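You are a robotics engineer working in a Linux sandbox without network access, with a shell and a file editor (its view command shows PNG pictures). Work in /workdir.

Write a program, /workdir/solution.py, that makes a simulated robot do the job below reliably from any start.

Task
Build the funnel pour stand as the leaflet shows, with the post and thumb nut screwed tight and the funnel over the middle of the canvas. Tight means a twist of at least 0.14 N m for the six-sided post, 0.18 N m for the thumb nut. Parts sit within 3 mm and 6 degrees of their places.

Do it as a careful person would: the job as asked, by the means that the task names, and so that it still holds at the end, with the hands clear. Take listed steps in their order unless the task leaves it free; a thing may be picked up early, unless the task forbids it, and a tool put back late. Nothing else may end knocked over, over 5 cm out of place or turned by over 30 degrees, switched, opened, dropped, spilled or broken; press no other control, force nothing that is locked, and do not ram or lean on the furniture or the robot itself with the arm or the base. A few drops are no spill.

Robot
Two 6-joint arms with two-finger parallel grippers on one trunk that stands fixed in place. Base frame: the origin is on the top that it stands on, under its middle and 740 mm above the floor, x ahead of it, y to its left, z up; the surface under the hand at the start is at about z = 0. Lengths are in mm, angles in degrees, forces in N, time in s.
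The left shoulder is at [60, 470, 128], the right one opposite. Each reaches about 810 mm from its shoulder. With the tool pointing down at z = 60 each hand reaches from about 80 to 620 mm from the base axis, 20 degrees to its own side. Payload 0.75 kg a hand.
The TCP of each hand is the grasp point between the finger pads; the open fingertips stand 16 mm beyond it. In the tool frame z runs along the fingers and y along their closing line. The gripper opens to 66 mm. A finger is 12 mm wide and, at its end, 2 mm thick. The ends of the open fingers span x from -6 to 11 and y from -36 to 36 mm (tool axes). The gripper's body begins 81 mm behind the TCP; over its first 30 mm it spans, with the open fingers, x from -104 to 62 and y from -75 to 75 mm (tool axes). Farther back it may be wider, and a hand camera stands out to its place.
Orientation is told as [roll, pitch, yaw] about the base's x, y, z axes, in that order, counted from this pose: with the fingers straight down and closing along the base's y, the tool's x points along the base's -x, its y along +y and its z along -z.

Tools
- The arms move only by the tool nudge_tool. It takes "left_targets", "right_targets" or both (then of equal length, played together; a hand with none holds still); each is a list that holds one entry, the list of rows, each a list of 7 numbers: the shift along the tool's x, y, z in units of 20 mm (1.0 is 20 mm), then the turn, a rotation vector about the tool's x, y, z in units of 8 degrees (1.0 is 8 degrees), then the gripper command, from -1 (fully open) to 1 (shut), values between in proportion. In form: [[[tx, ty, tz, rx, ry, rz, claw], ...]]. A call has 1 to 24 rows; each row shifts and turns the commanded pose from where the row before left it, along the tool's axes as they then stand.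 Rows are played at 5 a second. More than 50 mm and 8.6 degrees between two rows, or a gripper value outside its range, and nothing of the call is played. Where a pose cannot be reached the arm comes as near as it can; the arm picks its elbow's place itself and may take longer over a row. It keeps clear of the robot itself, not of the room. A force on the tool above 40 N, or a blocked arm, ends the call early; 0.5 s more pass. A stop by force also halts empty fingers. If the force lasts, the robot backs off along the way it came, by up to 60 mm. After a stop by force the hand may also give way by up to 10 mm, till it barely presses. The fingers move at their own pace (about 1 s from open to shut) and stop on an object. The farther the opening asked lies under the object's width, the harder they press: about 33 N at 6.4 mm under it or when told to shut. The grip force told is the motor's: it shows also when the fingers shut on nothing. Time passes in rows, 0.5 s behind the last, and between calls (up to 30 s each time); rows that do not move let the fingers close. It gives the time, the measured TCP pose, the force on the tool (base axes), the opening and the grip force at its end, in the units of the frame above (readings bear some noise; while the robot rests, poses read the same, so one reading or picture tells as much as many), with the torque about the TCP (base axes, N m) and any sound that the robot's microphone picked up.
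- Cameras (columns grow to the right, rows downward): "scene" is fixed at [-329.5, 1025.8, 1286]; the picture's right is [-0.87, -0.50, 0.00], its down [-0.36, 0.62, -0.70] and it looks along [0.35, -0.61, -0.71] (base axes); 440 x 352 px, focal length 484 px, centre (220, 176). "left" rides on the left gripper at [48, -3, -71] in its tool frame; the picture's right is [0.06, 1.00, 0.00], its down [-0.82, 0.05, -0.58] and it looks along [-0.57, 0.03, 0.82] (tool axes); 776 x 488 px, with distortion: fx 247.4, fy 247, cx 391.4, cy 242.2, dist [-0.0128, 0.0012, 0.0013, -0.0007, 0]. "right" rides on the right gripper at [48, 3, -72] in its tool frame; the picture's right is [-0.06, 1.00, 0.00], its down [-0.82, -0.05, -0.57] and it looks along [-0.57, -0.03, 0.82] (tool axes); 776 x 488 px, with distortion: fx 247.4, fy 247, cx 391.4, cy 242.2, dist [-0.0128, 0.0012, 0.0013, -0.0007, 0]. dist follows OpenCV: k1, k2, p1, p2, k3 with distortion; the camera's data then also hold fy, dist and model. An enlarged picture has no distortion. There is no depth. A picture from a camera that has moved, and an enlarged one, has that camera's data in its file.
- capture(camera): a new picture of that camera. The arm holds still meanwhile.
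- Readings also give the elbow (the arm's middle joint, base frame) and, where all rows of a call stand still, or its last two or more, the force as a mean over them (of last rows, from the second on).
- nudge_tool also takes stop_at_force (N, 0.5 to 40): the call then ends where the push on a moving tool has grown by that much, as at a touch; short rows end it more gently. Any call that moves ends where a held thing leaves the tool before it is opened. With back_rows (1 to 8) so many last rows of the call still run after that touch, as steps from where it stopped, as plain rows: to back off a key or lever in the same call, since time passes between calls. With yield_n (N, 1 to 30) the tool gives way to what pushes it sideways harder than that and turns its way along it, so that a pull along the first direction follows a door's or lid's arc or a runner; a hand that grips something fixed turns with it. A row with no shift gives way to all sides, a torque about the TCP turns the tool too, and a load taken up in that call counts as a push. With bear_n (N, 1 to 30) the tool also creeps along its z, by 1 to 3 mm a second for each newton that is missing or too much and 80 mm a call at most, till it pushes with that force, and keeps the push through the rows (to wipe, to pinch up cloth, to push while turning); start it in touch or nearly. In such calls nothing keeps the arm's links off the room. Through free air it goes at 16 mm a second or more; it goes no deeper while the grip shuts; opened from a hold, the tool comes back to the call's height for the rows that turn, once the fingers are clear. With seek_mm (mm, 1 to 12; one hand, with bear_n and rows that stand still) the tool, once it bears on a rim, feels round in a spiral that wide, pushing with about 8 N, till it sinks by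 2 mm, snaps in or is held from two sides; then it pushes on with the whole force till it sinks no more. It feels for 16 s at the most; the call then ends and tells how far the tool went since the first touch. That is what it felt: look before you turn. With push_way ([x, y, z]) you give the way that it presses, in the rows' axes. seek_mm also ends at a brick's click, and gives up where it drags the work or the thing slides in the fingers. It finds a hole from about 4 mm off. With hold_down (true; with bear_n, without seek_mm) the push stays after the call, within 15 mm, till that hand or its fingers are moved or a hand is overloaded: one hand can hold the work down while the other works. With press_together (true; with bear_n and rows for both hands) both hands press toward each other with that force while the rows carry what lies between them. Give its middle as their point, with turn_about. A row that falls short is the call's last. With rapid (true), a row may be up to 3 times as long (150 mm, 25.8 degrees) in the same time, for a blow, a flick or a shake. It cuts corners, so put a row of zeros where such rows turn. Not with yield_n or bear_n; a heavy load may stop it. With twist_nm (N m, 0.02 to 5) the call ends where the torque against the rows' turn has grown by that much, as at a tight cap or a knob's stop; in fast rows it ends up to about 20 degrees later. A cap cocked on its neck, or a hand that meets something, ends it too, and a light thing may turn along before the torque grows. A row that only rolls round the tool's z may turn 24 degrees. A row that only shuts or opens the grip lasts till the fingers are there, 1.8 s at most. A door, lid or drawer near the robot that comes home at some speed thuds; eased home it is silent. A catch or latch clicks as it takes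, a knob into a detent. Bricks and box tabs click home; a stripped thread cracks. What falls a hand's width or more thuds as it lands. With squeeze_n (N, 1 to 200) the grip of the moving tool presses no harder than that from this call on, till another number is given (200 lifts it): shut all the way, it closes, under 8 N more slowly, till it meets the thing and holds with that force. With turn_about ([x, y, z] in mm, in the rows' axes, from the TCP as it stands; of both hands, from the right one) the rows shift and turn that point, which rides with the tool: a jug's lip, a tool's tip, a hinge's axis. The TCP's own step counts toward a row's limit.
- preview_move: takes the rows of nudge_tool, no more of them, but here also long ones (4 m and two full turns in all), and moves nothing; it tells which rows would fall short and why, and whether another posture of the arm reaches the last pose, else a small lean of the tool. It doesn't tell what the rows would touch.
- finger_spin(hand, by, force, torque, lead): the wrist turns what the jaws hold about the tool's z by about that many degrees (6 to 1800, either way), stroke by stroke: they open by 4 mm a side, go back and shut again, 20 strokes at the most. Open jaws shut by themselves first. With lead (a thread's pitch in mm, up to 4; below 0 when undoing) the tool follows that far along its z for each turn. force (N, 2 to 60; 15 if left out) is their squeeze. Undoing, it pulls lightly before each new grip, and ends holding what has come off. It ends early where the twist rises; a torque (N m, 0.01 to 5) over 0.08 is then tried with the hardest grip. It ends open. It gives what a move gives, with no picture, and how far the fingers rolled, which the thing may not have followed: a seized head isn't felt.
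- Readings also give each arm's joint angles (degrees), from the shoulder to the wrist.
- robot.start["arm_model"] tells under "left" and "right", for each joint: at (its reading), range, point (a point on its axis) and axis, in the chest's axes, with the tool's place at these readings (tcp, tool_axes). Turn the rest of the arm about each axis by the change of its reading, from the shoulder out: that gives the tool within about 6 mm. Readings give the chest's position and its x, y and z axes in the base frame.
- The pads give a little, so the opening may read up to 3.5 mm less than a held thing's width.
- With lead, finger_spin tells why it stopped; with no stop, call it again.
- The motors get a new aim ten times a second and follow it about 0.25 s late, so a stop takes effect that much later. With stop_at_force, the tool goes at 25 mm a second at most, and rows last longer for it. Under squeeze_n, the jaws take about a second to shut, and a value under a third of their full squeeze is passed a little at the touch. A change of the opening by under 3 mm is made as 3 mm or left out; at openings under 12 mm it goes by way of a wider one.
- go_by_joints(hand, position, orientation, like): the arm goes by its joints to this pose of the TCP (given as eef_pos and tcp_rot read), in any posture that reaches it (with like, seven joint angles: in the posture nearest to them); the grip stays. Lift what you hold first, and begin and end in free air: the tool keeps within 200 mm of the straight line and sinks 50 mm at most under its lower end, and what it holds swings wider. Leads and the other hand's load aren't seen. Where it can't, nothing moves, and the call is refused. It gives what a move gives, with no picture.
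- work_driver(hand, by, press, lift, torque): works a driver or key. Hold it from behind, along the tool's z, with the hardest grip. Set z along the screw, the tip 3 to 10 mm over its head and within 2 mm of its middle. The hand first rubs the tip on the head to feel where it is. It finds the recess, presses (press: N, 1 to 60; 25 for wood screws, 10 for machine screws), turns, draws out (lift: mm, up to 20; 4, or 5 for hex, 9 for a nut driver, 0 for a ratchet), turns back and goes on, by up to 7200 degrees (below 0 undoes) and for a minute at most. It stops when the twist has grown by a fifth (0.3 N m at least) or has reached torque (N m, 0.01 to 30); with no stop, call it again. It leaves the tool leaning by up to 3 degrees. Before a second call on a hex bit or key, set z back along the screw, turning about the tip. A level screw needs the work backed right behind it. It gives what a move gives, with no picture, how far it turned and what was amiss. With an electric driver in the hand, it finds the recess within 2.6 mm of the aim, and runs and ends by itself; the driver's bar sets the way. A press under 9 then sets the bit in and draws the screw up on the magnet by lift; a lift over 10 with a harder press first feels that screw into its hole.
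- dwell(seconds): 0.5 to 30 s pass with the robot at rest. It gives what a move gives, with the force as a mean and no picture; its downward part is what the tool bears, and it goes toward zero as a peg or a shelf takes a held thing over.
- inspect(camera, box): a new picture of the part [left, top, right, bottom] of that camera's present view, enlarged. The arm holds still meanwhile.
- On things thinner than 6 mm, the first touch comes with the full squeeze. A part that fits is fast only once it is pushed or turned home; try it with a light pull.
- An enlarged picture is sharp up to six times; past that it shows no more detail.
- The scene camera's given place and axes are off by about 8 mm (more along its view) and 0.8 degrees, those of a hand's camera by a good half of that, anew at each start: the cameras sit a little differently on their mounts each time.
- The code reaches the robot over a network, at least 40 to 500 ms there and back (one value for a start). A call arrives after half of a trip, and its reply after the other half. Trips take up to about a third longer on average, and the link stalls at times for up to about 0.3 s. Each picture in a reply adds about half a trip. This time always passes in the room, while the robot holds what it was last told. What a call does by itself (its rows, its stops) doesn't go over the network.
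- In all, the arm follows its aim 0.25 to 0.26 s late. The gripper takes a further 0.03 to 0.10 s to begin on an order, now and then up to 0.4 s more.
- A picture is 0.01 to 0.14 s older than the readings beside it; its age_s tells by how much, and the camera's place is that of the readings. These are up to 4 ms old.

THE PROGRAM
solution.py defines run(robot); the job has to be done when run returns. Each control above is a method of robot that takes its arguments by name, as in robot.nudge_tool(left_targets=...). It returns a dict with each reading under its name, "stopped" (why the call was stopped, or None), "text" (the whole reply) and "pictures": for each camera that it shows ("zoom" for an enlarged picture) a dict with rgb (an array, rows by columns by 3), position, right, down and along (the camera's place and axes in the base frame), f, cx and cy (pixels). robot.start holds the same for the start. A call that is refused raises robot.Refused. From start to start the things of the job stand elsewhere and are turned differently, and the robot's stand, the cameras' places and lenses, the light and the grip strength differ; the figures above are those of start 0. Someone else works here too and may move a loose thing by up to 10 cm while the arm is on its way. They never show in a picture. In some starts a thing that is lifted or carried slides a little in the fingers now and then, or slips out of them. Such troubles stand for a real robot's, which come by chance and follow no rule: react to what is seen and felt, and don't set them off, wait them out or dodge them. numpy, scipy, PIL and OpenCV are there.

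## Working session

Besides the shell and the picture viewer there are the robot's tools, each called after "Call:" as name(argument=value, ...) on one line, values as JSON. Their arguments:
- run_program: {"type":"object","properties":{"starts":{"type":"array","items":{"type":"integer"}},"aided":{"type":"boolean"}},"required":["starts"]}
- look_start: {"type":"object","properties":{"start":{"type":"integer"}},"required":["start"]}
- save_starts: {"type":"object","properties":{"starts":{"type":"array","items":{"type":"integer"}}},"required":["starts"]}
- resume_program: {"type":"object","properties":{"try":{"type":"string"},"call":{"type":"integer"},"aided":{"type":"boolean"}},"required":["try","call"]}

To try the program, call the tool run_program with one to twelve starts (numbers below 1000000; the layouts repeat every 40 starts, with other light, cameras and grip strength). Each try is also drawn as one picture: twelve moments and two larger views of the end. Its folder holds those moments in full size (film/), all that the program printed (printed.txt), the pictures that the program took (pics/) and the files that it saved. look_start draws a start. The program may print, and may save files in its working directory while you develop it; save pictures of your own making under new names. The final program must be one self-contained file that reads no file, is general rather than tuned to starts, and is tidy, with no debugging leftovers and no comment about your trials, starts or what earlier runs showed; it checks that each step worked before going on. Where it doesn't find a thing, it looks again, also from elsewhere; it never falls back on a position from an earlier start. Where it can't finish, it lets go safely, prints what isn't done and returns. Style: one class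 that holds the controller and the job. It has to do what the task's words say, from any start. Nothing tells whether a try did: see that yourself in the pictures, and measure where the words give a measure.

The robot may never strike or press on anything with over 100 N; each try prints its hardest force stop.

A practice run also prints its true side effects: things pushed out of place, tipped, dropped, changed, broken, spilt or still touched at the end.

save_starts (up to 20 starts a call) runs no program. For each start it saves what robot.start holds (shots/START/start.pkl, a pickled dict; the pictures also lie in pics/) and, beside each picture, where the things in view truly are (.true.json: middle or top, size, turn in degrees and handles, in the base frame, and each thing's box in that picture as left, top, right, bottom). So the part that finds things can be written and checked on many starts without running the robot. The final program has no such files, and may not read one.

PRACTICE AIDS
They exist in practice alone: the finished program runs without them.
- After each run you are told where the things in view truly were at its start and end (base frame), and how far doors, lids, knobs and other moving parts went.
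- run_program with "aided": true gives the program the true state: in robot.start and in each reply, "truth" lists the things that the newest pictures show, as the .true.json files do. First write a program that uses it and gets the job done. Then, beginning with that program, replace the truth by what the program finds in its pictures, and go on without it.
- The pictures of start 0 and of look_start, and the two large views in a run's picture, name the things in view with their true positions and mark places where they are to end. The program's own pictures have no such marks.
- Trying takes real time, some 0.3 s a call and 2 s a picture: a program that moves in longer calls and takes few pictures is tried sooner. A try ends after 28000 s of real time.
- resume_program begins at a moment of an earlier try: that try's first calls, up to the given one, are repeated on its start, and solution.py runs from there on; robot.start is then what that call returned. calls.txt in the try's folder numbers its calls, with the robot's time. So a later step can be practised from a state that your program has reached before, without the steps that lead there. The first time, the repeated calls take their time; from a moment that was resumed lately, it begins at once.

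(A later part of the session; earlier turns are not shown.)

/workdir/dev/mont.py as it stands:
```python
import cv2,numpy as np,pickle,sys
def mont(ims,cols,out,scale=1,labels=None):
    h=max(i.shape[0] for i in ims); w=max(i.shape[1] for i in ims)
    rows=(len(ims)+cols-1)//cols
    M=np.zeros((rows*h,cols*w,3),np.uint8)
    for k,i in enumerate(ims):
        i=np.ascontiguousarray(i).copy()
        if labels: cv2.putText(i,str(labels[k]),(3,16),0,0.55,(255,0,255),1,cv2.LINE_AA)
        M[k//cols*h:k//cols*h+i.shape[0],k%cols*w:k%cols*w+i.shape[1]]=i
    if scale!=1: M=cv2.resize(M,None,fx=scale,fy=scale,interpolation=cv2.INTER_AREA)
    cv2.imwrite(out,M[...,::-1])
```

Call:
run_program(starts=[322,325,328,329,333,334,336,337,340,341,343,347])

```text
start 322: the program ran to its end; ended at 1621 s after 857 calls; force stops 0; side effects: none; picture: runs/051_start322/film.png
truly, at the start (base frame, mm): drip pan middle [305.0, 10.0, 11.0], turned -90.0 degrees; canvas riser middle [233.0, 168.0, 21.0], turned -152.0 degrees; canvas riser middle [331.0, 141.0, 12.0], turned 0.0 degrees; canvas riser middle [392.0, 276.0, 21.0], turned 80.0 degrees; canvas riser middle [342.0, 226.0, 21.0], turned 100.0 degrees; small canvas middle [275.0, 275.0, 49.0], turned -90.0 degrees; spacer sleeve middle [435.0, -288.0, 31.0], turned -31.0 degrees; ring arm middle [285.0, -300.0, 16.0], turned -90.0 degrees; pouring funnel middle [431.0, -154.0, 43.0], turned -74.0 degrees; funnel divider middle [330.0, -164.0, 28.0], turned -59.0 degrees; six-sided post middle [405.0, -335.0, 82.0], turned 90.0 degrees; thumb nut middle [211.0, -240.0, 14.0], turned 13.0 degrees; funnel board middle [315.0, -255.0, 31.0], turned -90.0 degrees; riser board middle [315.0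, 275.0, 21.0], turned -90.0 degrees; funnel stand leaflet middle [588.0, 4.0, 133.0], turned -88.0 degrees; red painting t-shirt middle [256.0, -529.0, 35.0], its own corners (two of the hem, then the upper outer ends) [[196.0, -553.0, 1.0], [247.0, -506.0, 1.0], [362.0, -540.0, 1.0], [280.0, -568.0, 1.0]], the middle of its top edge [272.0, -550.0, 77.0], 17% lying open
truly, at the end (base frame, mm): drip pan middle [196.0, -15.0, 11.0], turned -95.0 degrees; canvas riser middle [141.0, 51.0, 23.0], turned 48.0 degrees; canvas riser middle [213.0, 44.0, 23.0], turned -133.0 degrees; canvas riser middle [202.0, -77.0, 23.0], turned -171.0 degrees; canvas riser middle [130.0, -70.0, 23.0], turned -151.0 degrees; small canvas middle [172.0, -13.0, 46.0], turned 85.0 degrees; spacer sleeve middle [276.0, -22.0, 101.0], turned -88.0 degrees; ring arm middle [216.0, -17.0, 136.0], turned -95.0 degrees; pouring funnel middle [172.0, -13.0, 121.0], turned 148.0 degrees; funnel divider middle [172.0, -12.0, 158.0], turned -95.0 degrees; six-sided post middle [276.0, -22.0, 84.0], turned 39.0 degrees; thumb nut middle [276.0, -22.0, 154.0], turned 50.0 degrees; riser board middle [315.0, 275.0, 21.0], turned -90.0 degrees; red painting t-shirt middle [256.0, -529.0, 35.0], its own corners (two of the hem, then the upper outer ends) [[196.0, -553.0, 1.0], [247.0, -506.0, 1.0], [362.0, -540.0, 1.0], [280.0, -568.0, 1.0]], the middle of its top edge [272.0, -550.0, 77.0], 17% lying open; funnel board middle [314.0, -255.0, 31.0], turned -90.0 degrees; yellow towel middle [285.0, 536.0, 22.0], its own corners [[229.0, 580.0, 1.0], [191.0, 496.0, 28.0], [217.0, 469.0, 1.0], [425.0, 474.0, 3.0]], 28% lying open
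The stand is built.

start 325: the program ran to its end; ended at 1544 s after 889 calls; force stops 0; side effects: none; picture: runs/051_start325/film.png
truly, at the start (base frame, mm): drip pan middle [334.0, -39.0, 11.0], turned 101.0 degrees; canvas riser middle [448.0, 293.0, 21.0], turned 105.0 degrees; canvas riser middle [357.0, 139.0, 21.0], turned -81.0 degrees; canvas riser middle [421.0, 195.0, 21.0], turned -67.0 degrees; canvas riser middle [253.0, 182.0, 21.0], turned 3.0 degrees; small canvas middle [336.0, 237.0, 49.0], turned -97.0 degrees; spacer sleeve middle [441.0, -316.0, 31.0], turned -35.0 degrees; ring arm middle [336.0, -346.0, 16.0], turned -65.0 degrees; pouring funnel middle [440.0, -245.0, 49.0], turned 90.0 degrees; funnel divider middle [306.0, -216.0, 28.0], turned -34.0 degrees; six-sided post middle [455.0, -385.0, 82.0], turned 90.0 degrees; thumb nut middle [224.0, -231.0, 8.0], turned 49.0 degrees; riser board middle [376.0, 232.0, 21.0], turned -97.0 degrees; funnel board middle [365.0, -305.0, 31.0], turned -90.0 degrees; funnel stand leaflet middle [648.0, -9.0, 133.0], turned -90.0 degrees
truly, at the end (base frame, mm): drip pan middle [267.0, -1.0, 11.0], turned 92.0 degrees; canvas riser middle [258.0, -62.0, 23.0], turned 130.0 degrees; canvas riser middle [324.0, 61.0, 23.0], turned 135.0 degrees; canvas riser middle [253.0, 59.0, 23.0], turned -132.0 degrees; canvas riser middle [330.0, -59.0, 23.0], turned -43.0 degrees; small canvas middle [292.0, -1.0, 46.0], turned 92.0 degrees; spacer sleeve middle [187.0, -5.0, 101.0], turned 55.0 degrees; ring arm middle [247.0, -3.0, 136.0], turned 92.0 degrees; pouring funnel middle [290.0, 0.0, 121.0], turned 71.0 degrees; funnel divider middle [291.0, 0.0, 158.0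], turned 3.0 degrees; six-sided post middle [187.0, -5.0, 84.0], turned 48.0 degrees; thumb nut middle [187.0, -5.0, 154.0], turned 63.0 degrees; funnel board middle [360.0, -313.0, 31.0], turned -89.0 degrees; riser board middle [376.0, 231.0, 21.0], turned -97.0 degrees; red painting t-shirt middle [306.0, -579.0, 35.0], its own corners (two of the hem, then the upper outer ends) [[247.0, -603.0, 1.0], [297.0, -556.0, 1.0], [412.0, -589.0, 1.0], [331.0, -618.0, 1.0]], the middle of its top edge [322.0, -600.0, 77.0], 17% lying open
The stand is built.

start 328: the program ran to its end; ended at 1790 s after 1006 calls; force stops 0; side effects: none; picture: runs/051_start328/film.png
truly, at the start (base frame, mm): drip pan middle [350.0, -27.0, 11.0], turned 177.0 degrees; canvas riser middle [393.0, 315.0, 21.0], turned 93.0 degrees; canvas riser middle [396.0, 257.0, 21.0], turned 93.0 degrees; canvas riser middle [403.0, 164.0, 21.0], turned 40.0 degrees; canvas riser middle [338.0, 122.0, 21.0], turned -16.0 degrees; small canvas middle [268.0, 222.0, 49.0], turned -87.0 degrees; spacer sleeve middle [479.0, -260.0, 9.0], turned 95.0 degrees; ring arm middle [340.0, -384.0, 16.0], turned -2.0 degrees; pouring funnel middle [332.0, -229.0, 43.0], turned 169.0 degrees; funnel divider middle [246.0, -220.0, 28.0], turned -110.0 degrees; six-sided post middle [405.0, -385.0, 82.0], turned 90.0 degrees; thumb nut middle [151.0, -273.0, 8.0], turned -81.0 degrees; funnel board middle [315.0, -305.0, 31.0], turned -90.0 degrees; riser board middle [308.0, 224.0, 21.0], turned -87.0 degrees; funnel stand leaflet middle [595.0, -27.0, 133.0], turned -89.0 degrees; red painting t-shirt middle [256.0, -579.0, 35.0], its own corners (two of the hem, then the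 upper outer ends) [[196.0, -603.0, 1.0], [247.0, -556.0, 1.0], [362.0, -590.0, 1.0], [280.0, -618.0, 1.0]], the middle of its top edge [272.0, -600.0, 77.0], 17% lying open
truly, at the end (base frame, mm): drip pan middle [275.0, -17.0, 11.0], turned -179.0 degrees; canvas riser middle [216.0, -30.0, 23.0], turned -55.0 degrees; canvas riser middle [336.0, -28.0, 23.0], turned -9.0 degrees; canvas riser middle [215.0, 43.0, 23.0], turned -21.0 degrees; small canvas middle [275.0, 7.0, 46.0], turned -179.0 degrees; spacer sleeve middle [277.0, -98.0, 101.0], turned 10.0 degrees; ring arm middle [276.0, -37.0, 136.0], turned -179.0 degrees; pouring funnel middle [275.0, 8.0, 121.0], turned -134.0 degrees; funnel divider middle [275.0, 8.0, 158.0], turned -89.0 degrees; six-sided post middle [277.0, -97.0, 84.0], turned 164.0 degrees; thumb nut middle [277.0, -97.0, 154.0], turned 40.0 degrees; funnel board middle [313.0, -305.0, 31.0], turned -91.0 degrees; yellow towel middle [285.0, 486.0, 22.0], its own corners [[229.0, 530.0, 1.0], [191.0, 446.0, 28.0], [217.0, 419.0, 1.0], [425.0, 424.0, 3.0]], 28% lying open; riser board middle [308.0, 224.0, 21.0], turned -87.0 degrees; red painting t-shirt middle [256.0, -579.0, 35.0], its own corners (two of the hem, then the upper outer ends) [[196.0, -603.0, 1.0], [247.0, -556.0, 1.0], [362.0, -590.0, 1.0], [280.0, -618.0, 1.0]], the middle of its top edge [272.0, -600.0, 77.0], 17% lying open
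Setback: the right hand lost its hold
The stand is built.

start 329: the program ran to its end; ended at 1507 s after 914 calls; force stops 0; side effects: none; picture: runs/051_start329/film.png
truly, at the start (base frame, mm): drip pan middle [355.0, 10.0, 11.0], turned -90.0 degrees; canvas riser middle [357.0, 176.0, 21.0], turned 89.0 degrees; canvas riser middle [407.0, 159.0, 19.0], turned -29.0 degrees; canvas riser middle [399.0, 246.0, 21.0], turned 159.0 degrees; canvas riser middle [307.0, 171.0, 21.0], turned 82.0 degrees; small canvas middle [318.0, 271.0, 49.0], turned -86.0 degrees; spacer sleeve middle [530.0, -352.0, 9.0], turned -90.0 degrees; ring arm middle [340.0, -313.0, 16.0], turned -102.0 degrees; pouring funnel middle [428.0, -133.0, 29.0], turned -115.0 degrees; funnel divider middle [355.0, -195.0, 28.0], turned 110.0 degrees; six-sided post middle [455.0, -335.0, 82.0], turned 90.0 degrees; funnel board middle [365.0, -255.0, 31.0], turned -90.0 degrees; riser board middle [358.0, 274.0, 21.0], turned -86.0 degrees; funnel stand leaflet middle [625.0, -54.0, 133.0], turned -91.0 degrees; red painting t-shirt middle [306.0, -529.0, 35.0], its own corners (two of the hem, then the upper outer ends) [[247.0, -553.0, 1.0], [297.0, -506.0, 1.0], [412.0, -539.0, 1.0], [331.0, -568.0, 1.0]], the middle of its top edge [322.0, -550.0, 77.0], 17% lying open
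truly, at the end (base frame, mm): drip pan middle [193.0, -15.0, 11.0], turned -97.0 degrees; canvas riser middle [124.0, -67.0, 23.0], turned -71.0 degrees; canvas riser middle [212.0, 43.0, 23.0], turned 171.0 degrees; canvas riser middle [195.0, -75.0, 23.0], turned -104.0 degrees; canvas riser middle [140.0, 53.0, 23.0], turned -99.0 degrees; small canvas middle [167.0, -11.0, 46.0], turned -98.0 degrees; spacer sleeve middle [272.0, -25.0, 101.0], turned -45.0 degrees; ring arm middle [212.0, -18.0, 136.0], turned -97.0 degrees; pouring funnel middle [168.0, -11.0, 121.0], turned -24.0 degrees; funnel divider middle [168.0, -10.0, 159.0], turned -8.0 degrees; six-sided post middle [272.0, -25.0, 84.0], turned 37.0 degrees; thumb nut middle [272.0, -25.0, 154.0], turned -118.0 degrees; riser board middle [357.0, 279.0, 21.0], turned -86.0 degrees; red painting t-shirt middle [306.0, -529.0, 35.0], its own corners (two of the hem, then the upper outer ends) [[247.0, -553.0, 1.0], [297.0, -506.0, 1.0], [412.0, -539.0, 1.0], [331.0, -568.0, 1.0]], the middle of its top edge [322.0, -550.0, 77.0], 17% lying open; funnel board middle [365.0, -255.0, 31.0], turned -90.0 degrees; yellow towel middle [335.0, 536.0, 22.0], its own corners [[279.0, 581.0, 1.0], [241.0, 496.0, 28.0], [267.0, 469.0, 1.0], [474.0, 474.0, 3.0]], 28% lying open
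The stand is built.

start 333: the program ran to its end; ended at 1391 s after 802 calls; force stops 0; side effects: none; picture: runs/051_start333/film.png
truly, at the start (base frame, mm): drip pan middle [319.0, 19.0, 11.0], turned 95.0 degrees; canvas riser middle [390.0, 252.0, 21.0], turned 50.0 degrees; canvas riser middle [405.0, 304.0, 21.0], turned 90.0 degrees; canvas riser middle [404.0, 175.0, 21.0], turned 89.0 degrees; canvas riser middle [242.0, 185.0, 21.0], turned 170.0 degrees; small canvas middle [275.0, 275.0, 49.0], turned -90.0 degrees; spacer sleeve middle [375.0, -154.0, 31.0], turned 50.0 degrees; ring arm middle [285.0, -300.0, 16.0], turned -90.0 degrees; pouring funnel middle [155.0, -178.0, 20.0], turned -81.0 degrees; funnel divider middle [284.0, -205.0, 28.0], turned 160.0 degrees; six-sided post middle [405.0, -335.0, 82.0], turned 90.0 degrees; thumb nut middle [206.0, -242.0, 14.0], turned 102.0 degrees; funnel board middle [315.0, -255.0, 31.0], turned -90.0 degrees; riser board middle [315.0, 275.0, 21.0], turned -90.0 degrees; funnel stand leaflet middle [575.0, -48.0, 133.0], turned -89.0 degrees; red painting t-shirt middle [256.0, -529.0, 35.0], its own corners (two of the hem, then the upper outer ends) [[197.0, -553.0, 1.0], [247.0, -506.0, 1.0], [362.0, -539.0, 1.0], [281.0, -568.0, 1.0]], the middle of its top edge [272.0, -550.0, 77.0], 17% lying open
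truly, at the end (base frame, mm): drip pan middle [259.0, 4.0, 11.0], turned 104.0 degrees; canvas riser middle [333.0, -40.0, 23.0], turned 159.0 degrees; canvas riser middle [235.0, 59.0, 23.0], turned -80.0 degrees; canvas riser middle [263.0, -58.0, 23.0], turned 143.0 degrees; canvas riser middle [304.0, 76.0, 23.0], turned 17.0 degrees; small canvas middle [283.0, 9.0, 46.0], turned 103.0 degrees; spacer sleeve middle [182.0, -15.0, 101.0], turned -174.0 degrees; ring arm middle [240.0, -1.0, 136.0], turned 104.0 degrees; pouring funnel middle [283.0, 11.0, 121.0], turned 164.0 degrees; funnel divider middle [284.0, 11.0, 158.0], turned 14.0 degrees; six-sided post middle [182.0, -15.0, 84.0], turned -17.0 degrees; thumb nut middle [182.0, -15.0, 154.0], turned -172.0 degrees; riser board middle [315.0, 275.0, 21.0], turned -90.0 degrees; red painting t-shirt middle [256.0, -529.0, 35.0], its own corners (two of the hem, then the upper outer ends) [[197.0, -553.0, 1.0], [247.0, -506.0, 1.0], [362.0, -539.0, 1.0], [281.0, -568.0, 1.0]], the middle of its top edge [272.0, -550.0, 77.0], 17% lying open; funnel board middle [314.0, -255.0, 31.0], turned -90.0 degrees; yellow towel middle [285.0, 536.0, 22.0], its own corners [[229.0, 581.0, 1.0], [191.0, 496.0, 28.0], [217.0, 469.0, 1.0], [424.0, 474.0, 3.0]], 28% lying open
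The stand is built.

start 334: the program ran to its end; ended at 1906 s after 1118 calls; force stops 0; side effects: none; picture: runs/051_start334/film.png
truly, at the start (base frame, mm): drip pan middle [349.0, 12.0, 11.0], turned -90.0 degrees; canvas riser middle [398.0, 230.0, 21.0], turned -35.0 degrees; canvas riser middle [451.0, 332.0, 21.0], turned 7.0 degrees; canvas riser middle [272.0, 189.0, 21.0], turned 15.0 degrees; canvas riser middle [379.0, 155.0, 19.0], turned 41.0 degrees; small canvas middle [329.0, 276.0, 49.0], turned -93.0 degrees; spacer sleeve middle [454.0, -261.0, 31.0], turned -101.0 degrees; ring arm middle [380.0, -334.0, 16.0], turned -1.0 degrees; pouring funnel middle [470.0, -130.0, 23.0], turned 43.0 degrees; funnel divider middle [329.0, -189.0, 28.0], turned -106.0 degrees; six-sided post middle [455.0, -335.0, 82.0], turned 90.0 degrees; thumb nut middle [187.0, -192.0, 8.0], turned -171.0 degrees; funnel board middle [365.0, -255.0, 31.0], turned -90.0 degrees; riser board middle [369.0, 275.0, 21.0], turned -93.0 degrees; funnel stand leaflet middle [640.0, 0.0, 133.0], turned -92.0 degrees; red painting t-shirt middle [306.0, -529.0, 35.0], its own corners (two of the hem, then the upper outer ends) [[246.0, -553.0, 1.0], [297.0, -506.0, 1.0], [412.0, -540.0, 1.0], [330.0, -568.0, 1.0]], the middle of its top edge [322.0, -550.0, 77.0], 17% lying open
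truly, at the end (base frame, mm): drip pan middle [200.0, -16.0, 11.0], turned -99.0 degrees; canvas riser middle [149.0, 52.0, 23.0], turned 67.0 degrees; canvas riser middle [220.0, 41.0, 23.0], turned 89.0 degrees; canvas riser middle [131.0, -67.0, 23.0], turned -122.0 degrees; canvas riser middle [202.0, -77.0, 23.0], turned 52.0 degrees; small canvas middle [177.0, -13.0, 46.0], turned 81.0 degrees; spacer sleeve middle [279.0, -29.0, 101.0], turned -99.0 degrees; ring arm middle [227.0, -58.0, 136.0], turned -61.0 degrees; pouring funnel middle [158.0, -239.0, 20.0], turned 10.0 degrees; funnel divider middle [327.0, -189.0, 28.0], turned -107.0 degrees; six-sided post middle [279.0, -28.0, 84.0], turned -166.0 degrees; thumb nut middle [279.0, -28.0, 154.0], turned 88.0 degrees; red painting t-shirt middle [306.0, -529.0, 35.0], its own corners (two of the hem, then the upper outer ends) [[246.0, -553.0, 1.0], [297.0, -506.0, 1.0], [412.0, -540.0, 1.0], [330.0, -568.0, 1.0]], the middle of its top edge [322.0, -550.0, 77.0], 17% lying open; riser board middle [369.0, 275.0, 21.0], turned -93.0 degrees; funnel board middle [362.0, -255.0, 31.0], turned -91.0 degrees; yellow towel middle [335.0, 536.0, 22.0], its own corners [[279.0, 580.0, 1.0], [241.0, 496.0, 28.0], [267.0, 469.0, 1.0], [475.0, 474.0, 3.0]], 28% lying open
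Setback: the right hand lost its hold
Setback: something is in the left hand's way
Setback: a pose is out of reach
Setback: something is in the right hand's way
Setback: something is in the right hand's way
Setback: the ring arm has moved
Setback: the right hand lost its hold
Setback: the ring arm has moved
Setback: the ring arm has moved
Setback: a hand isn't free
Not done: the funnel, the divider, the last check

start 336: the program ran to its end; ended at 1516 s after 916 calls; force stops 1, the hardest at 40 N; side effects: none; picture: runs/051_start336/film.png
truly, at the start (base frame, mm): drip pan middle [224.0, 5.0, 11.0], turned 82.0 degrees; canvas riser middle [292.0, 171.0, 21.0], turned 153.0 degrees; canvas riser middle [355.0, 229.0, 21.0], turned -117.0 degrees; canvas riser middle [415.0, 210.0, 21.0], turned -164.0 degrees; canvas riser middle [347.0, 172.0, 21.0], turned 59.0 degrees; small canvas middle [275.0, 275.0, 49.0], turned -90.0 degrees; spacer sleeve middle [337.0, -212.0, 31.0], turned -75.0 degrees; ring arm middle [285.0, -300.0, 16.0], turned -90.0 degrees; pouring funnel middle [390.0, -195.0, 49.0], turned 90.0 degrees; funnel divider middle [272.0, -206.0, 28.0], turned -167.0 degrees; six-sided post middle [405.0, -335.0, 82.0], turned 90.0 degrees; thumb nut middle [149.0, -275.0, 8.0], turned 16.0 degrees; riser board middle [315.0, 275.0, 21.0], turned -90.0 degrees; funnel stand leaflet middle [573.0, 53.0, 133.0], turned -90.0 degrees; funnel board middle [315.0, -255.0, 31.0], turned -90.0 degrees; red painting t-shirt middle [256.0, -529.0, 35.0], its own corners (two of the hem, then the upper outer ends) [[197.0, -553.0, 1.0], [247.0, -506.0, 1.0], [362.0, -539.0, 1.0], [281.0, -568.0, 1.0]], the middle of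 its top edge [272.0, -550.0, 77.0], 17% lying open
truly, at the end (base frame, mm): drip pan middle [260.0, 3.0, 11.0], turned 100.0 degrees; canvas riser middle [330.0, -47.0, 23.0], turned 6.0 degrees; canvas riser middle [258.0, -58.0, 23.0], turned -103.0 degrees; canvas riser middle [239.0, 60.0, 23.0], turned 65.0 degrees; small canvas middle [284.0, 8.0, 46.0], turned 99.0 degrees; spacer sleeve middle [181.0, -10.0, 101.0], turned -6.0 degrees; ring arm middle [240.0, 1.0, 136.0], turned 101.0 degrees; pouring funnel middle [284.0, 9.0, 121.0], turned 101.0 degrees; funnel divider middle [284.0, 8.0, 159.0], turned 101.0 degrees; six-sided post middle [181.0, -11.0, 84.0], turned -20.0 degrees; thumb nut middle [181.0, -11.0, 154.0], turned 82.0 degrees; riser board middle [315.0, 275.0, 21.0], turned -90.0 degrees; red painting t-shirt middle [256.0, -529.0, 35.0], its own corners (two of the hem, then the upper outer ends) [[197.0, -553.0, 1.0], [247.0, -506.0, 1.0], [362.0, -539.0, 1.0], [281.0, -568.0, 1.0]], the middle of its top edge [272.0, -550.0, 77.0], 17% lying open; funnel board middle [312.0, -256.0, 31.0], turned -91.0 degrees; yellow towel middle [285.0, 536.0, 22.0], its own corners [[229.0, 581.0, 1.0], [191.0, 496.0, 28.0], [217.0, 469.0, 1.0], [424.0, 474.0, 3.0]], 28% lying open
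The stand is built.

start 337: the program ran to its end; ended at 1793 s after 962 calls; force stops 0; side effects: none; picture: runs/051_start337/film.png
truly, at the start (base frame, mm): drip pan middle [231.0, -54.0, 11.0], turned -84.0 degrees; canvas riser middle [342.0, 121.0, 21.0], turned 45.0 degrees; canvas riser middle [383.0, 309.0, 21.0], turned -148.0 degrees; canvas riser middle [396.0, 187.0, 21.0], turned -50.0 degrees; canvas riser middle [210.0, 128.0, 21.0], turned 57.0 degrees; small canvas middle [280.0, 218.0, 49.0], turned -86.0 degrees; spacer sleeve middle [417.0, -346.0, 31.0], turned -36.0 degrees; ring arm middle [295.0, -336.0, 16.0], turned -96.0 degrees; pouring funnel middle [454.0, -234.0, 22.0], turned 79.0 degrees; funnel divider middle [285.0, -257.0, 28.0], turned -2.0 degrees; six-sided post middle [405.0, -385.0, 82.0], turned 90.0 degrees; thumb nut middle [224.0, -256.0, 14.0], turned -6.0 degrees; funnel board middle [315.0, -305.0, 31.0], turned -90.0 degrees; riser board middle [319.0, 221.0, 21.0], turned -86.0 degrees; funnel stand leaflet middle [595.0, -29.0, 133.0], turned -90.0 degrees; red painting t-shirt middle [256.0, -579.0, 35.0], its own corners (two of the hem, then the upper outer ends) [[196.0, -603.0, 1.0], [247.0, -556.0, 1.0], [362.0, -590.0, 1.0], [280.0, -618.0, 1.0]], the middle of its top edge [272.0, -600.0, 77.0], 17% lying open
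truly, at the end (base frame, mm): drip pan middle [197.0, -26.0, 11.0], turned -99.0 degrees; canvas riser middle [127.0, -76.0, 23.0], turned 23.0 degrees; canvas riser middle [198.0, -88.0, 23.0], turned -70.0 degrees; canvas riser middle [217.0, 32.0, 23.0], turned 39.0 degrees; canvas riser middle [147.0, 42.0, 23.0], turned 121.0 degrees; small canvas middle [173.0, -23.0, 46.0], turned 80.0 degrees; spacer sleeve middle [276.0, -39.0, 101.0], turned -105.0 degrees; ring arm middle [216.0, -30.0, 136.0], turned -99.0 degrees; pouring funnel middle [173.0, -22.0, 121.0], turned -116.0 degrees; funnel divider middle [173.0, -22.0, 158.0], turned -101.0 degrees; six-sided post middle [276.0, -39.0, 84.0], turned 35.0 degrees; thumb nut middle [276.0, -39.0, 154.0], turned 20.0 degrees; yellow towel middle [285.0, 486.0, 22.0], its own corners [[229.0, 530.0, 1.0], [191.0, 446.0, 28.0], [217.0, 419.0, 1.0], [425.0, 424.0, 3.0]], 28% lying open; funnel board middle [313.0, -306.0, 31.0], turned -90.0 degrees; riser board middle [319.0, 220.0, 21.0], turned -86.0 degrees; red painting t-shirt middle [256.0, -579.0, 35.0], its own corners (two of the hem, then the upper outer ends) [[196.0, -603.0, 1.0], [247.0, -556.0, 1.0], [362.0, -590.0, 1.0], [280.0, -618.0, 1.0]], the middle of its top edge [272.0, -600.0, 77.0], 17% lying open
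Setback: the funnel has moved
The stand is built.

start 340: the program ran to its end; ended at 1845 s after 952 calls; force stops 0; side effects: none; picture: runs/051_start340/film.png
truly, at the start (base frame, mm): drip pan middle [309.0, 14.0, 11.0], turned -96.0 degrees; canvas riser middle [413.0, 411.0, 15.0], turned 110.0 degrees; canvas riser middle [200.0, 239.0, 21.0], turned 79.0 degrees; canvas riser middle [405.0, 246.0, 21.0], turned 90.0 degrees; canvas riser middle [358.0, 205.0, 21.0], turned -94.0 degrees; small canvas middle [275.0, 275.0, 49.0], turned -90.0 degrees; spacer sleeve middle [475.0, -250.0, 9.0], turned -92.0 degrees; ring arm middle [287.0, -295.0, 16.0], turned 81.0 degrees; pouring funnel middle [390.0, -195.0, 49.0], turned 90.0 degrees; funnel divider middle [302.0, -147.0, 28.0], turned -3.0 degrees; six-sided post middle [405.0, -335.0, 82.0], turned 90.0 degrees; thumb nut middle [137.0, -191.0, 8.0], turned 11.0 degrees; funnel board middle [315.0, -255.0, 31.0], turned -90.0 degrees; riser board middle [315.0, 275.0, 21.0], turned -90.0 degrees; funnel stand leaflet middle [579.0, 17.0, 133.0], turned -86.0 degrees; red painting t-shirt middle [256.0, -529.0, 35.0], its own corners (two of the hem, then the upper outer ends) [[196.0, -553.0, 1.0], [247.0, -506.0, 1.0], [362.0, -540.0, 1.0], [280.0, -568.0, 1.0]], the middle of its top edge [272.0, -550.0, 77.0], 17% lying open
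truly, at the end (base frame, mm): drip pan middle [194.0, -20.0, 11.0], turned -99.0 degrees; canvas riser middle [196.0, -81.0, 23.0], turned -98.0 degrees; canvas riser middle [125.0, -70.0, 23.0], turned -6.0 degrees; canvas riser middle [213.0, 38.0, 23.0], turned 62.0 degrees; canvas riser middle [143.0, 48.0, 23.0], turned -171.0 degrees; small canvas middle [170.0, -15.0, 46.0], turned 81.0 degrees; spacer sleeve middle [273.0, -32.0, 101.0], turned -121.0 degrees; ring arm middle [214.0, -23.0, 136.0], turned -98.0 degrees; pouring funnel middle [170.0, -17.0, 121.0], turned 140.0 degrees; funnel divider middle [169.0, -17.0, 159.0], turned 82.0 degrees; six-sided post middle [273.0, -32.0, 84.0], turned -83.0 degrees; thumb nut middle [273.0, -32.0, 154.0], turned 3.0 degrees; riser board middle [315.0, 275.0, 21.0], turned -90.0 degrees; red painting t-shirt middle [256.0, -529.0, 35.0], its own corners (two of the hem, then the upper outer ends) [[196.0, -553.0, 1.0], [247.0, -506.0, 1.0], [362.0, -540.0, 1.0], [280.0, -568.0, 1.0]], the middle of its top edge [272.0, -550.0, 77.0], 17% lying open; funnel board middle [313.0, -256.0, 31.0], turned -90.0 degrees; yellow towel middle [285.0, 536.0, 22.0], its own corners [[229.0, 580.0, 1.0], [191.0, 496.0, 28.0], [217.0, 469.0, 1.0], [425.0, 474.0, 3.0]], 28% lying open
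The stand is built.

start 341: the program ran to its end; ended at 1605 s after 889 calls; force stops 0; side effects: none; picture: runs/051_start341/film.png
truly, at the start (base frame, mm): drip pan middle [332.0, -48.0, 11.0], turned -84.0 degrees; canvas riser middle [405.0, 305.0, 21.0], turned 0.0 degrees; canvas riser middle [268.0, 129.0, 21.0], turned 1.0 degrees; canvas riser middle [389.0, 218.0, 21.0], turned -64.0 degrees; canvas riser middle [413.0, 128.0, 21.0], turned 90.0 degrees; small canvas middle [284.0, 216.0, 49.0], turned -90.0 degrees; spacer sleeve middle [437.0, -339.0, 31.0], turned -60.0 degrees; ring arm middle [277.0, -362.0, 16.0], turned -174.0 degrees; pouring funnel middle [390.0, -245.0, 49.0], turned 90.0 degrees; funnel divider middle [299.0, -215.0, 28.0], turned 109.0 degrees; six-sided post middle [405.0, -385.0, 82.0], turned 90.0 degrees; thumb nut middle [173.0, -272.0, 8.0], turned -38.0 degrees; riser board middle [324.0, 216.0, 21.0], turned -90.0 degrees; funnel stand leaflet middle [585.0, -86.0, 133.0], turned -89.0 degrees; funnel board middle [315.0, -305.0, 31.0], turned -90.0 degrees
truly, at the end (base frame, mm): drip pan middle [206.0, -24.0, 11.0], turned -102.0 degrees; canvas riser middle [205.0, -84.0, 23.0], turned 91.0 degrees; canvas riser middle [134.0, -70.0, 23.0], turned 23.0 degrees; canvas riser middle [159.0, 47.0, 23.0], turned -160.0 degrees; canvas riser middle [229.0, 32.0, 23.0], turned 162.0 degrees; small canvas middle [182.0, -19.0, 46.0], turned 78.0 degrees; spacer sleeve middle [285.0, -40.0, 101.0], turned 128.0 degrees; ring arm middle [225.0, -28.0, 136.0], turned -102.0 degrees; pouring funnel middle [181.0, -20.0, 121.0], turned 139.0 degrees; funnel divider middle [182.0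, -19.0, 158.0], turned 169.0 degrees; six-sided post middle [284.0, -40.0, 84.0], turned -86.0 degrees; thumb nut middle [284.0, -40.0, 154.0], turned 119.0 degrees; funnel board middle [314.0, -305.0, 31.0], turned -90.0 degrees; yellow towel middle [285.0, 486.0, 22.0], its own corners [[229.0, 531.0, 1.0], [191.0, 446.0, 28.0], [217.0, 419.0, 1.0], [424.0, 424.0, 3.0]], 28% lying open; riser board middle [324.0, 216.0, 21.0], turned -90.0 degrees; red painting t-shirt middle [256.0, -579.0, 35.0], its own corners (two of the hem, then the upper outer ends) [[197.0, -603.0, 1.0], [247.0, -556.0, 1.0], [362.0, -589.0, 1.0], [281.0, -618.0, 1.0]], the middle of its top edge [272.0, -600.0, 77.0], 17% lying open
The stand is built.

start 343: the program ran to its end; ended at 1811 s after 1053 calls; force stops 1, the hardest at 40 N; side effects: none; picture: runs/051_start343/film.png
truly, at the start (base frame, mm): drip pan middle [349.0, 61.0, 11.0], turned -90.0 degrees; canvas riser middle [433.0, 421.0, 21.0], turned -124.0 degrees; canvas riser middle [463.0, 366.0, 21.0], turned 59.0 degrees; canvas riser middle [258.0, 236.0, 21.0], turned 16.0 degrees; canvas riser middle [361.0, 216.0, 21.0], turned 65.0 degrees; small canvas middle [325.0, 325.0, 49.0], turned -90.0 degrees; spacer sleeve middle [385.0, -72.0, 17.0], turned 8.0 degrees; ring arm middle [335.0, -250.0, 16.0], turned -90.0 degrees; pouring funnel middle [492.0, -109.0, 22.0], turned -20.0 degrees; funnel divider middle [335.0, -150.0, 28.0], turned -65.0 degrees; six-sided post middle [455.0, -285.0, 82.0], turned 90.0 degrees; funnel board middle [365.0, -205.0, 31.0], turned -90.0 degrees; riser board middle [365.0, 325.0, 21.0], turned -90.0 degrees; funnel stand leaflet middle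 [631.0, 15.0, 133.0], turned -93.0 degrees; red painting t-shirt middle [306.0, -479.0, 35.0], its own corners (two of the hem, then the upper outer ends) [[247.0, -503.0, 1.0], [297.0, -456.0, 1.0], [412.0, -489.0, 1.0], [331.0, -518.0, 1.0]], the middle of its top edge [322.0, -500.0, 77.0], 17% lying open
truly, at the end (base frame, mm): drip pan middle [198.0, 24.0, 11.0], turned -85.0 degrees; canvas riser middle [214.0, -34.0, 23.0], turned 27.0 degrees; canvas riser middle [142.0, -41.0, 23.0], turned -113.0 degrees; small canvas middle [172.0, 22.0, 46.0], turned 95.0 degrees; spacer sleeve middle [278.0, 31.0, 101.0], turned -108.0 degrees; ring arm middle [218.0, 25.0, 136.0], turned -85.0 degrees; pouring funnel middle [173.0, 22.0, 121.0], turned -60.0 degrees; funnel divider middle [173.0, 23.0, 158.0], turned -175.0 degrees; six-sided post middle [278.0, 31.0, 84.0], turned -145.0 degrees; thumb nut middle [278.0, 31.0, 154.0], turned 165.0 degrees; red painting t-shirt middle [306.0, -479.0, 35.0], its own corners (two of the hem, then the upper outer ends) [[247.0, -503.0, 1.0], [297.0, -456.0, 1.0], [412.0, -489.0, 1.0], [331.0, -518.0, 1.0]], the middle of its top edge [322.0, -500.0, 77.0], 17% lying open; riser board middle [365.0, 325.0, 21.0], turned -90.0 degrees; funnel board middle [363.0, -205.0, 31.0], turned -91.0 degrees; yellow towel middle [335.0, 586.0, 22.0], its own corners [[279.0, 631.0, 1.0], [241.0, 546.0, 28.0], [267.0, 519.0, 1.0], [474.0, 524.0, 3.0]], 28% lying open
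The stand is built.

start 347: the program ran to its end; ended at 1669 s after 968 calls; force stops 0; side effects: none; picture: runs/051_start347/film.png
truly, at the start (base frame, mm): drip pan middle [380.0, -34.0, 11.0], turned -92.0 degrees; canvas riser middle [431.0, 304.0, 21.0], turned 13.0 degrees; canvas riser middle [455.0, 254.0, 21.0], turned 90.0 degrees; canvas riser middle [461.0, 363.0, 15.0], turned -162.0 degrees; canvas riser middle [436.0, 106.0, 19.0], turned -3.0 degrees; small canvas middle [325.0, 225.0, 49.0], turned -90.0 degrees; spacer sleeve middle [488.0, -334.0, 31.0], turned -79.0 degrees; ring arm middle [335.0, -350.0, 16.0], turned -90.0 degrees; pouring funnel middle [440.0, -245.0, 49.0], turned 90.0 degrees; funnel divider middle [260.0, -186.0, 26.0], turned 91.0 degrees; six-sided post middle [455.0, -385.0, 82.0], turned 90.0 degrees; thumb nut middle [186.0, -326.0, 8.0], turned -85.0 degrees; riser board middle [365.0, 225.0, 21.0], turned -90.0 degrees; funnel board middle [365.0, -305.0, 31.0], turned -90.0 degrees; funnel stand leaflet middle [625.0, -7.0, 133.0], turned -86.0 degrees
truly, at the end (base frame, mm): drip pan middle [224.0, -18.0, 11.0], turned -111.0 degrees; canvas riser middle [189.0, 60.0, 23.0], turned -144.0 degrees; canvas riser middle [145.0, -52.0, 23.0], turned 75.0 degrees; canvas riser middle [213.0, -78.0, 23.0], turned -15.0 degrees; canvas riser middle [256.0, 34.0, 23.0], turned 19.0 degrees; small canvas middle [200.0, -9.0, 46.0], turned 68.0 degrees; spacer sleeve middle [299.0, -47.0, 101.0], turned -7.0 degrees; ring arm middle [242.0, -26.0, 136.0], turned -112.0 degrees; pouring funnel middle [201.0, -9.0, 121.0], turned -161.0 degrees; funnel divider middle [200.0,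 -9.0, 159.0], turned -22.0 degrees; six-sided post middle [298.0, -47.0, 84.0], turned -34.0 degrees; thumb nut middle [298.0, -47.0, 154.0], turned -11.0 degrees; yellow towel middle [335.0, 486.0, 22.0], its own corners [[279.0, 530.0, 1.0], [241.0, 446.0, 28.0], [267.0, 419.0, 1.0], [475.0, 424.0, 3.0]], 28% lying open; funnel board middle [364.0, -305.0, 31.0], turned -90.0 degrees; riser board middle [365.0, 225.0, 21.0], turned -90.0 degrees; red painting t-shirt middle [306.0, -579.0, 35.0], its own corners (two of the hem, then the upper outer ends) [[246.0, -603.0, 1.0], [297.0, -556.0, 1.0], [412.0, -590.0, 1.0], [330.0, -618.0, 1.0]], the middle of its top edge [322.0, -600.0, 77.0], 17% lying open
The stand is built.
```

View /workdir/runs/051_start334/film.png

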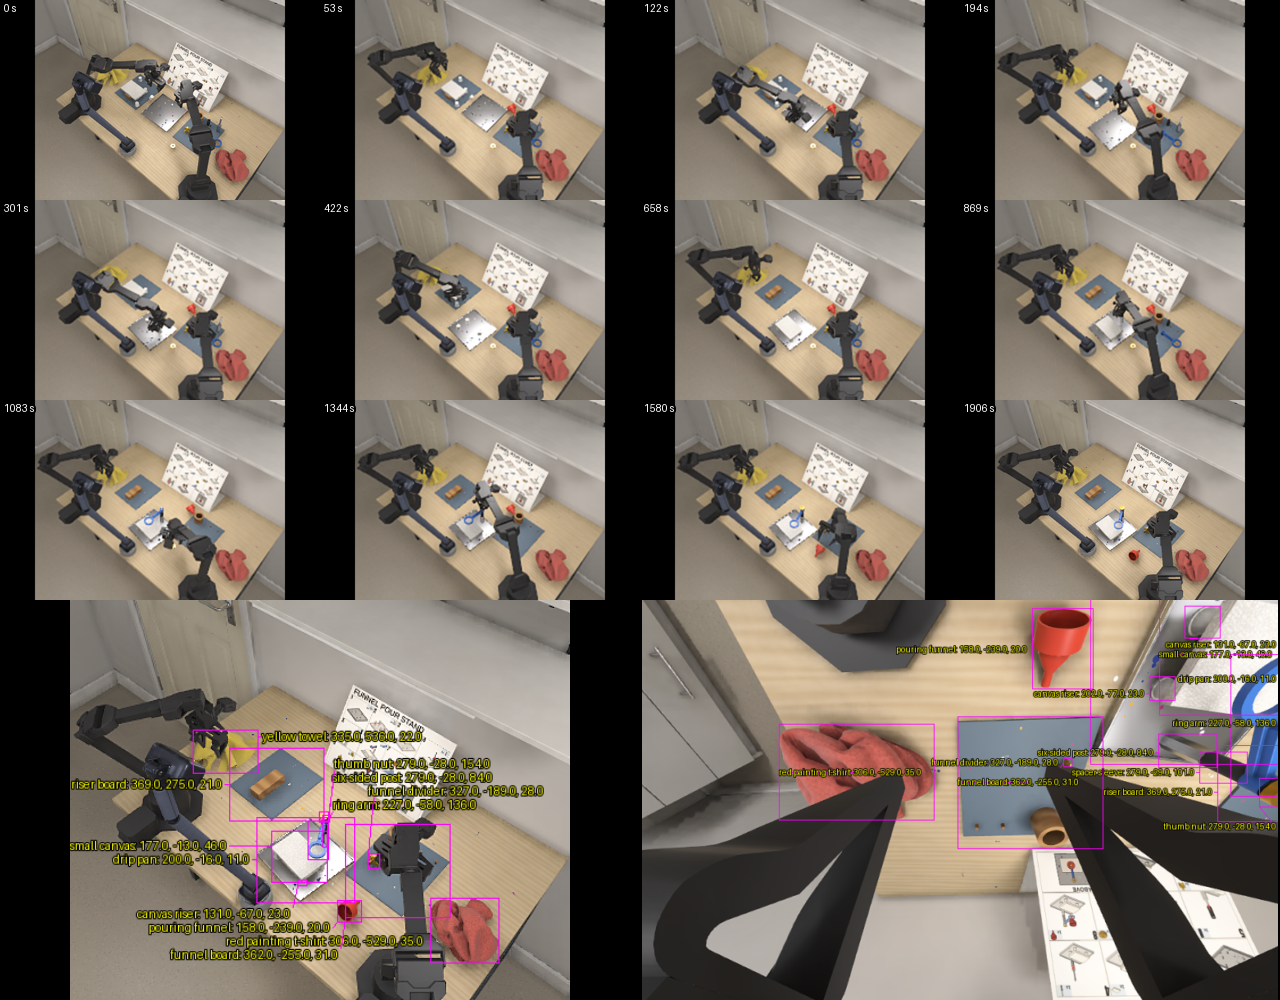

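```bash
cd /workdir; cat runs/051_start334/printed.txt; head -5 runs/051_start334/calls.txt; wc -l runs/051_start334/calls.txt; ls runs/051_start334/pics | wc -l; cat dev/mk.py; cat dev/R.py; cat dev/lg
```

```text
Setback: the right hand lost its hold
Setback: something is in the left hand's way
Setback: a pose is out of reach
Setback: something is in the right hand's way
Setback: something is in the right hand's way
Setback: the ring arm has moved
Setback: the right hand lost its hold
Setback: the ring arm has moved
Setback: the ring arm has moved
Setback: a hand isn't free
Not done: the funnel, the divider, the last check
1 3.2 s nudge_tool
2 5.0 s nudge_tool
3 6.0 s dwell
4 6.1 s capture
5 7.8 s nudge_tool
1118 runs/051_start334/calls.txt
512
"""mk.py [RUN CALL] [until=N] [files]: the logged build; with RUN and CALL it resumes from that step's snapshot"""
import sys,build
a=sys.argv[1:]; extra=''
if a and a[0][0].isdigit(): extra+='RESUME = %r, %s\n'%tuple(a[:2]); a=a[2:]
for x in a: extra+='_J.until = %s\n'%x[6:] if x.startswith('until=') else open('/workdir/dev/'+x).read()
open('/workdir/solution.py','w').write("import os\nos.environ['OMP_NUM_THREADS']=os.environ['OPENBLAS_NUM_THREADS']='1'\n"+build.source()+open('/workdir/dev/tail.py').read()+extra)
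"""from R import *; J,(a,k)=state('028_start3',200,'track_pan') -> job state and arguments at that snapshot; sol.* holds the program"""
import os,sys,types,linecache,build
os.environ.setdefault('OUT','/dev/stdout'); os.environ['OMP_NUM_THREADS']=os.environ['OPENBLAS_NUM_THREADS']='1'
text=build.source()+open('/workdir/dev/tail.py').read(); sol=types.ModuleType('sol'); sys.modules['sol']=sol
linecache.cache['/workdir/dev/_sol.py']=(len(text),None,text.splitlines(True),'/workdir/dev/_sol.py'); exec(compile(text,'/workdir/dev/_sol.py','exec'),sol.__dict__)
globals().update({k:v for k,v in sol.__dict__.items() if not k.startswith('__')})
from mont import mont
sol.log=lambda *a:print('  ',*a)
def states(run,label,lo=0,hi=99999):
    for n,l,d in snaps(run):
        if l==label and lo<=n<=hi:
            J,a=unsnap(run,d); J.n=n; vars(J).setdefault("balks",[]); sol._J.job=J; sol._J.depth=0; yield J,a
def state(run,n,label): return next(states(run,label,n))
def draw(v,things,blockers=(),gamma=1,W=500):
    s=min(W/v.rgb.shape[1],W/v.rgb.shape[0]); im=cv2.resize((255*(np.asarray(v.rgb)/255.)**gamma).astype(np.uint8),None,fx=s,fy=s,interpolation=cv2.INTER_AREA if s<1 else cv2.INTER_CUBIC)
    for t in things:
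        for u in (outline(v,t,blockers,5/s).pixels+.5)*s-.5: cv2.circle(im,tuple(np.round(u*16).astype(int).tolist()),12,(0,255,0),-1,cv2.LINE_AA,4)
    return im
def show(ims,cols=3,labels=None): mont(ims,cols,'/workdir/pics/a.png',labels=labels)
def truths(run):
    """call -> {name: [(centre, yaw, tilt)]}, the newest known"""
    out={}; cur={}
    for n,nm,kw,r in read_calls(run):
        new={}
        for t in [t for t in r.get('truth',[]) if 'yaw' in t]: new.setdefault(t['name'],[]).append((np.array(t['centre']),t['yaw'],t['tilt']))
        cur={**cur,**new}; out[n]=cur
    return out
def true_local(T,name):
    c,yaw,_=T['drip pan'][0]; p,y,_=T[name][0]
    return apply(turn(Z,-yaw),p-c)[:2]-MIDDLE[:2], wrap(y-yaw,90)
#!/bin/bash
# lg RUN lo hi : filtered log
awk -v lo=${2:-0} -v hi=${3:-99999} '{n=substr($1,2)+0; if(n>=lo&&n<=hi)print}' /workdir/runs/$1/out.txt | cut -c1-${W:-150} | grep -v "${F:-on_seat False\|confirm\|track_pan True\|find riser\|take_hold}"
```

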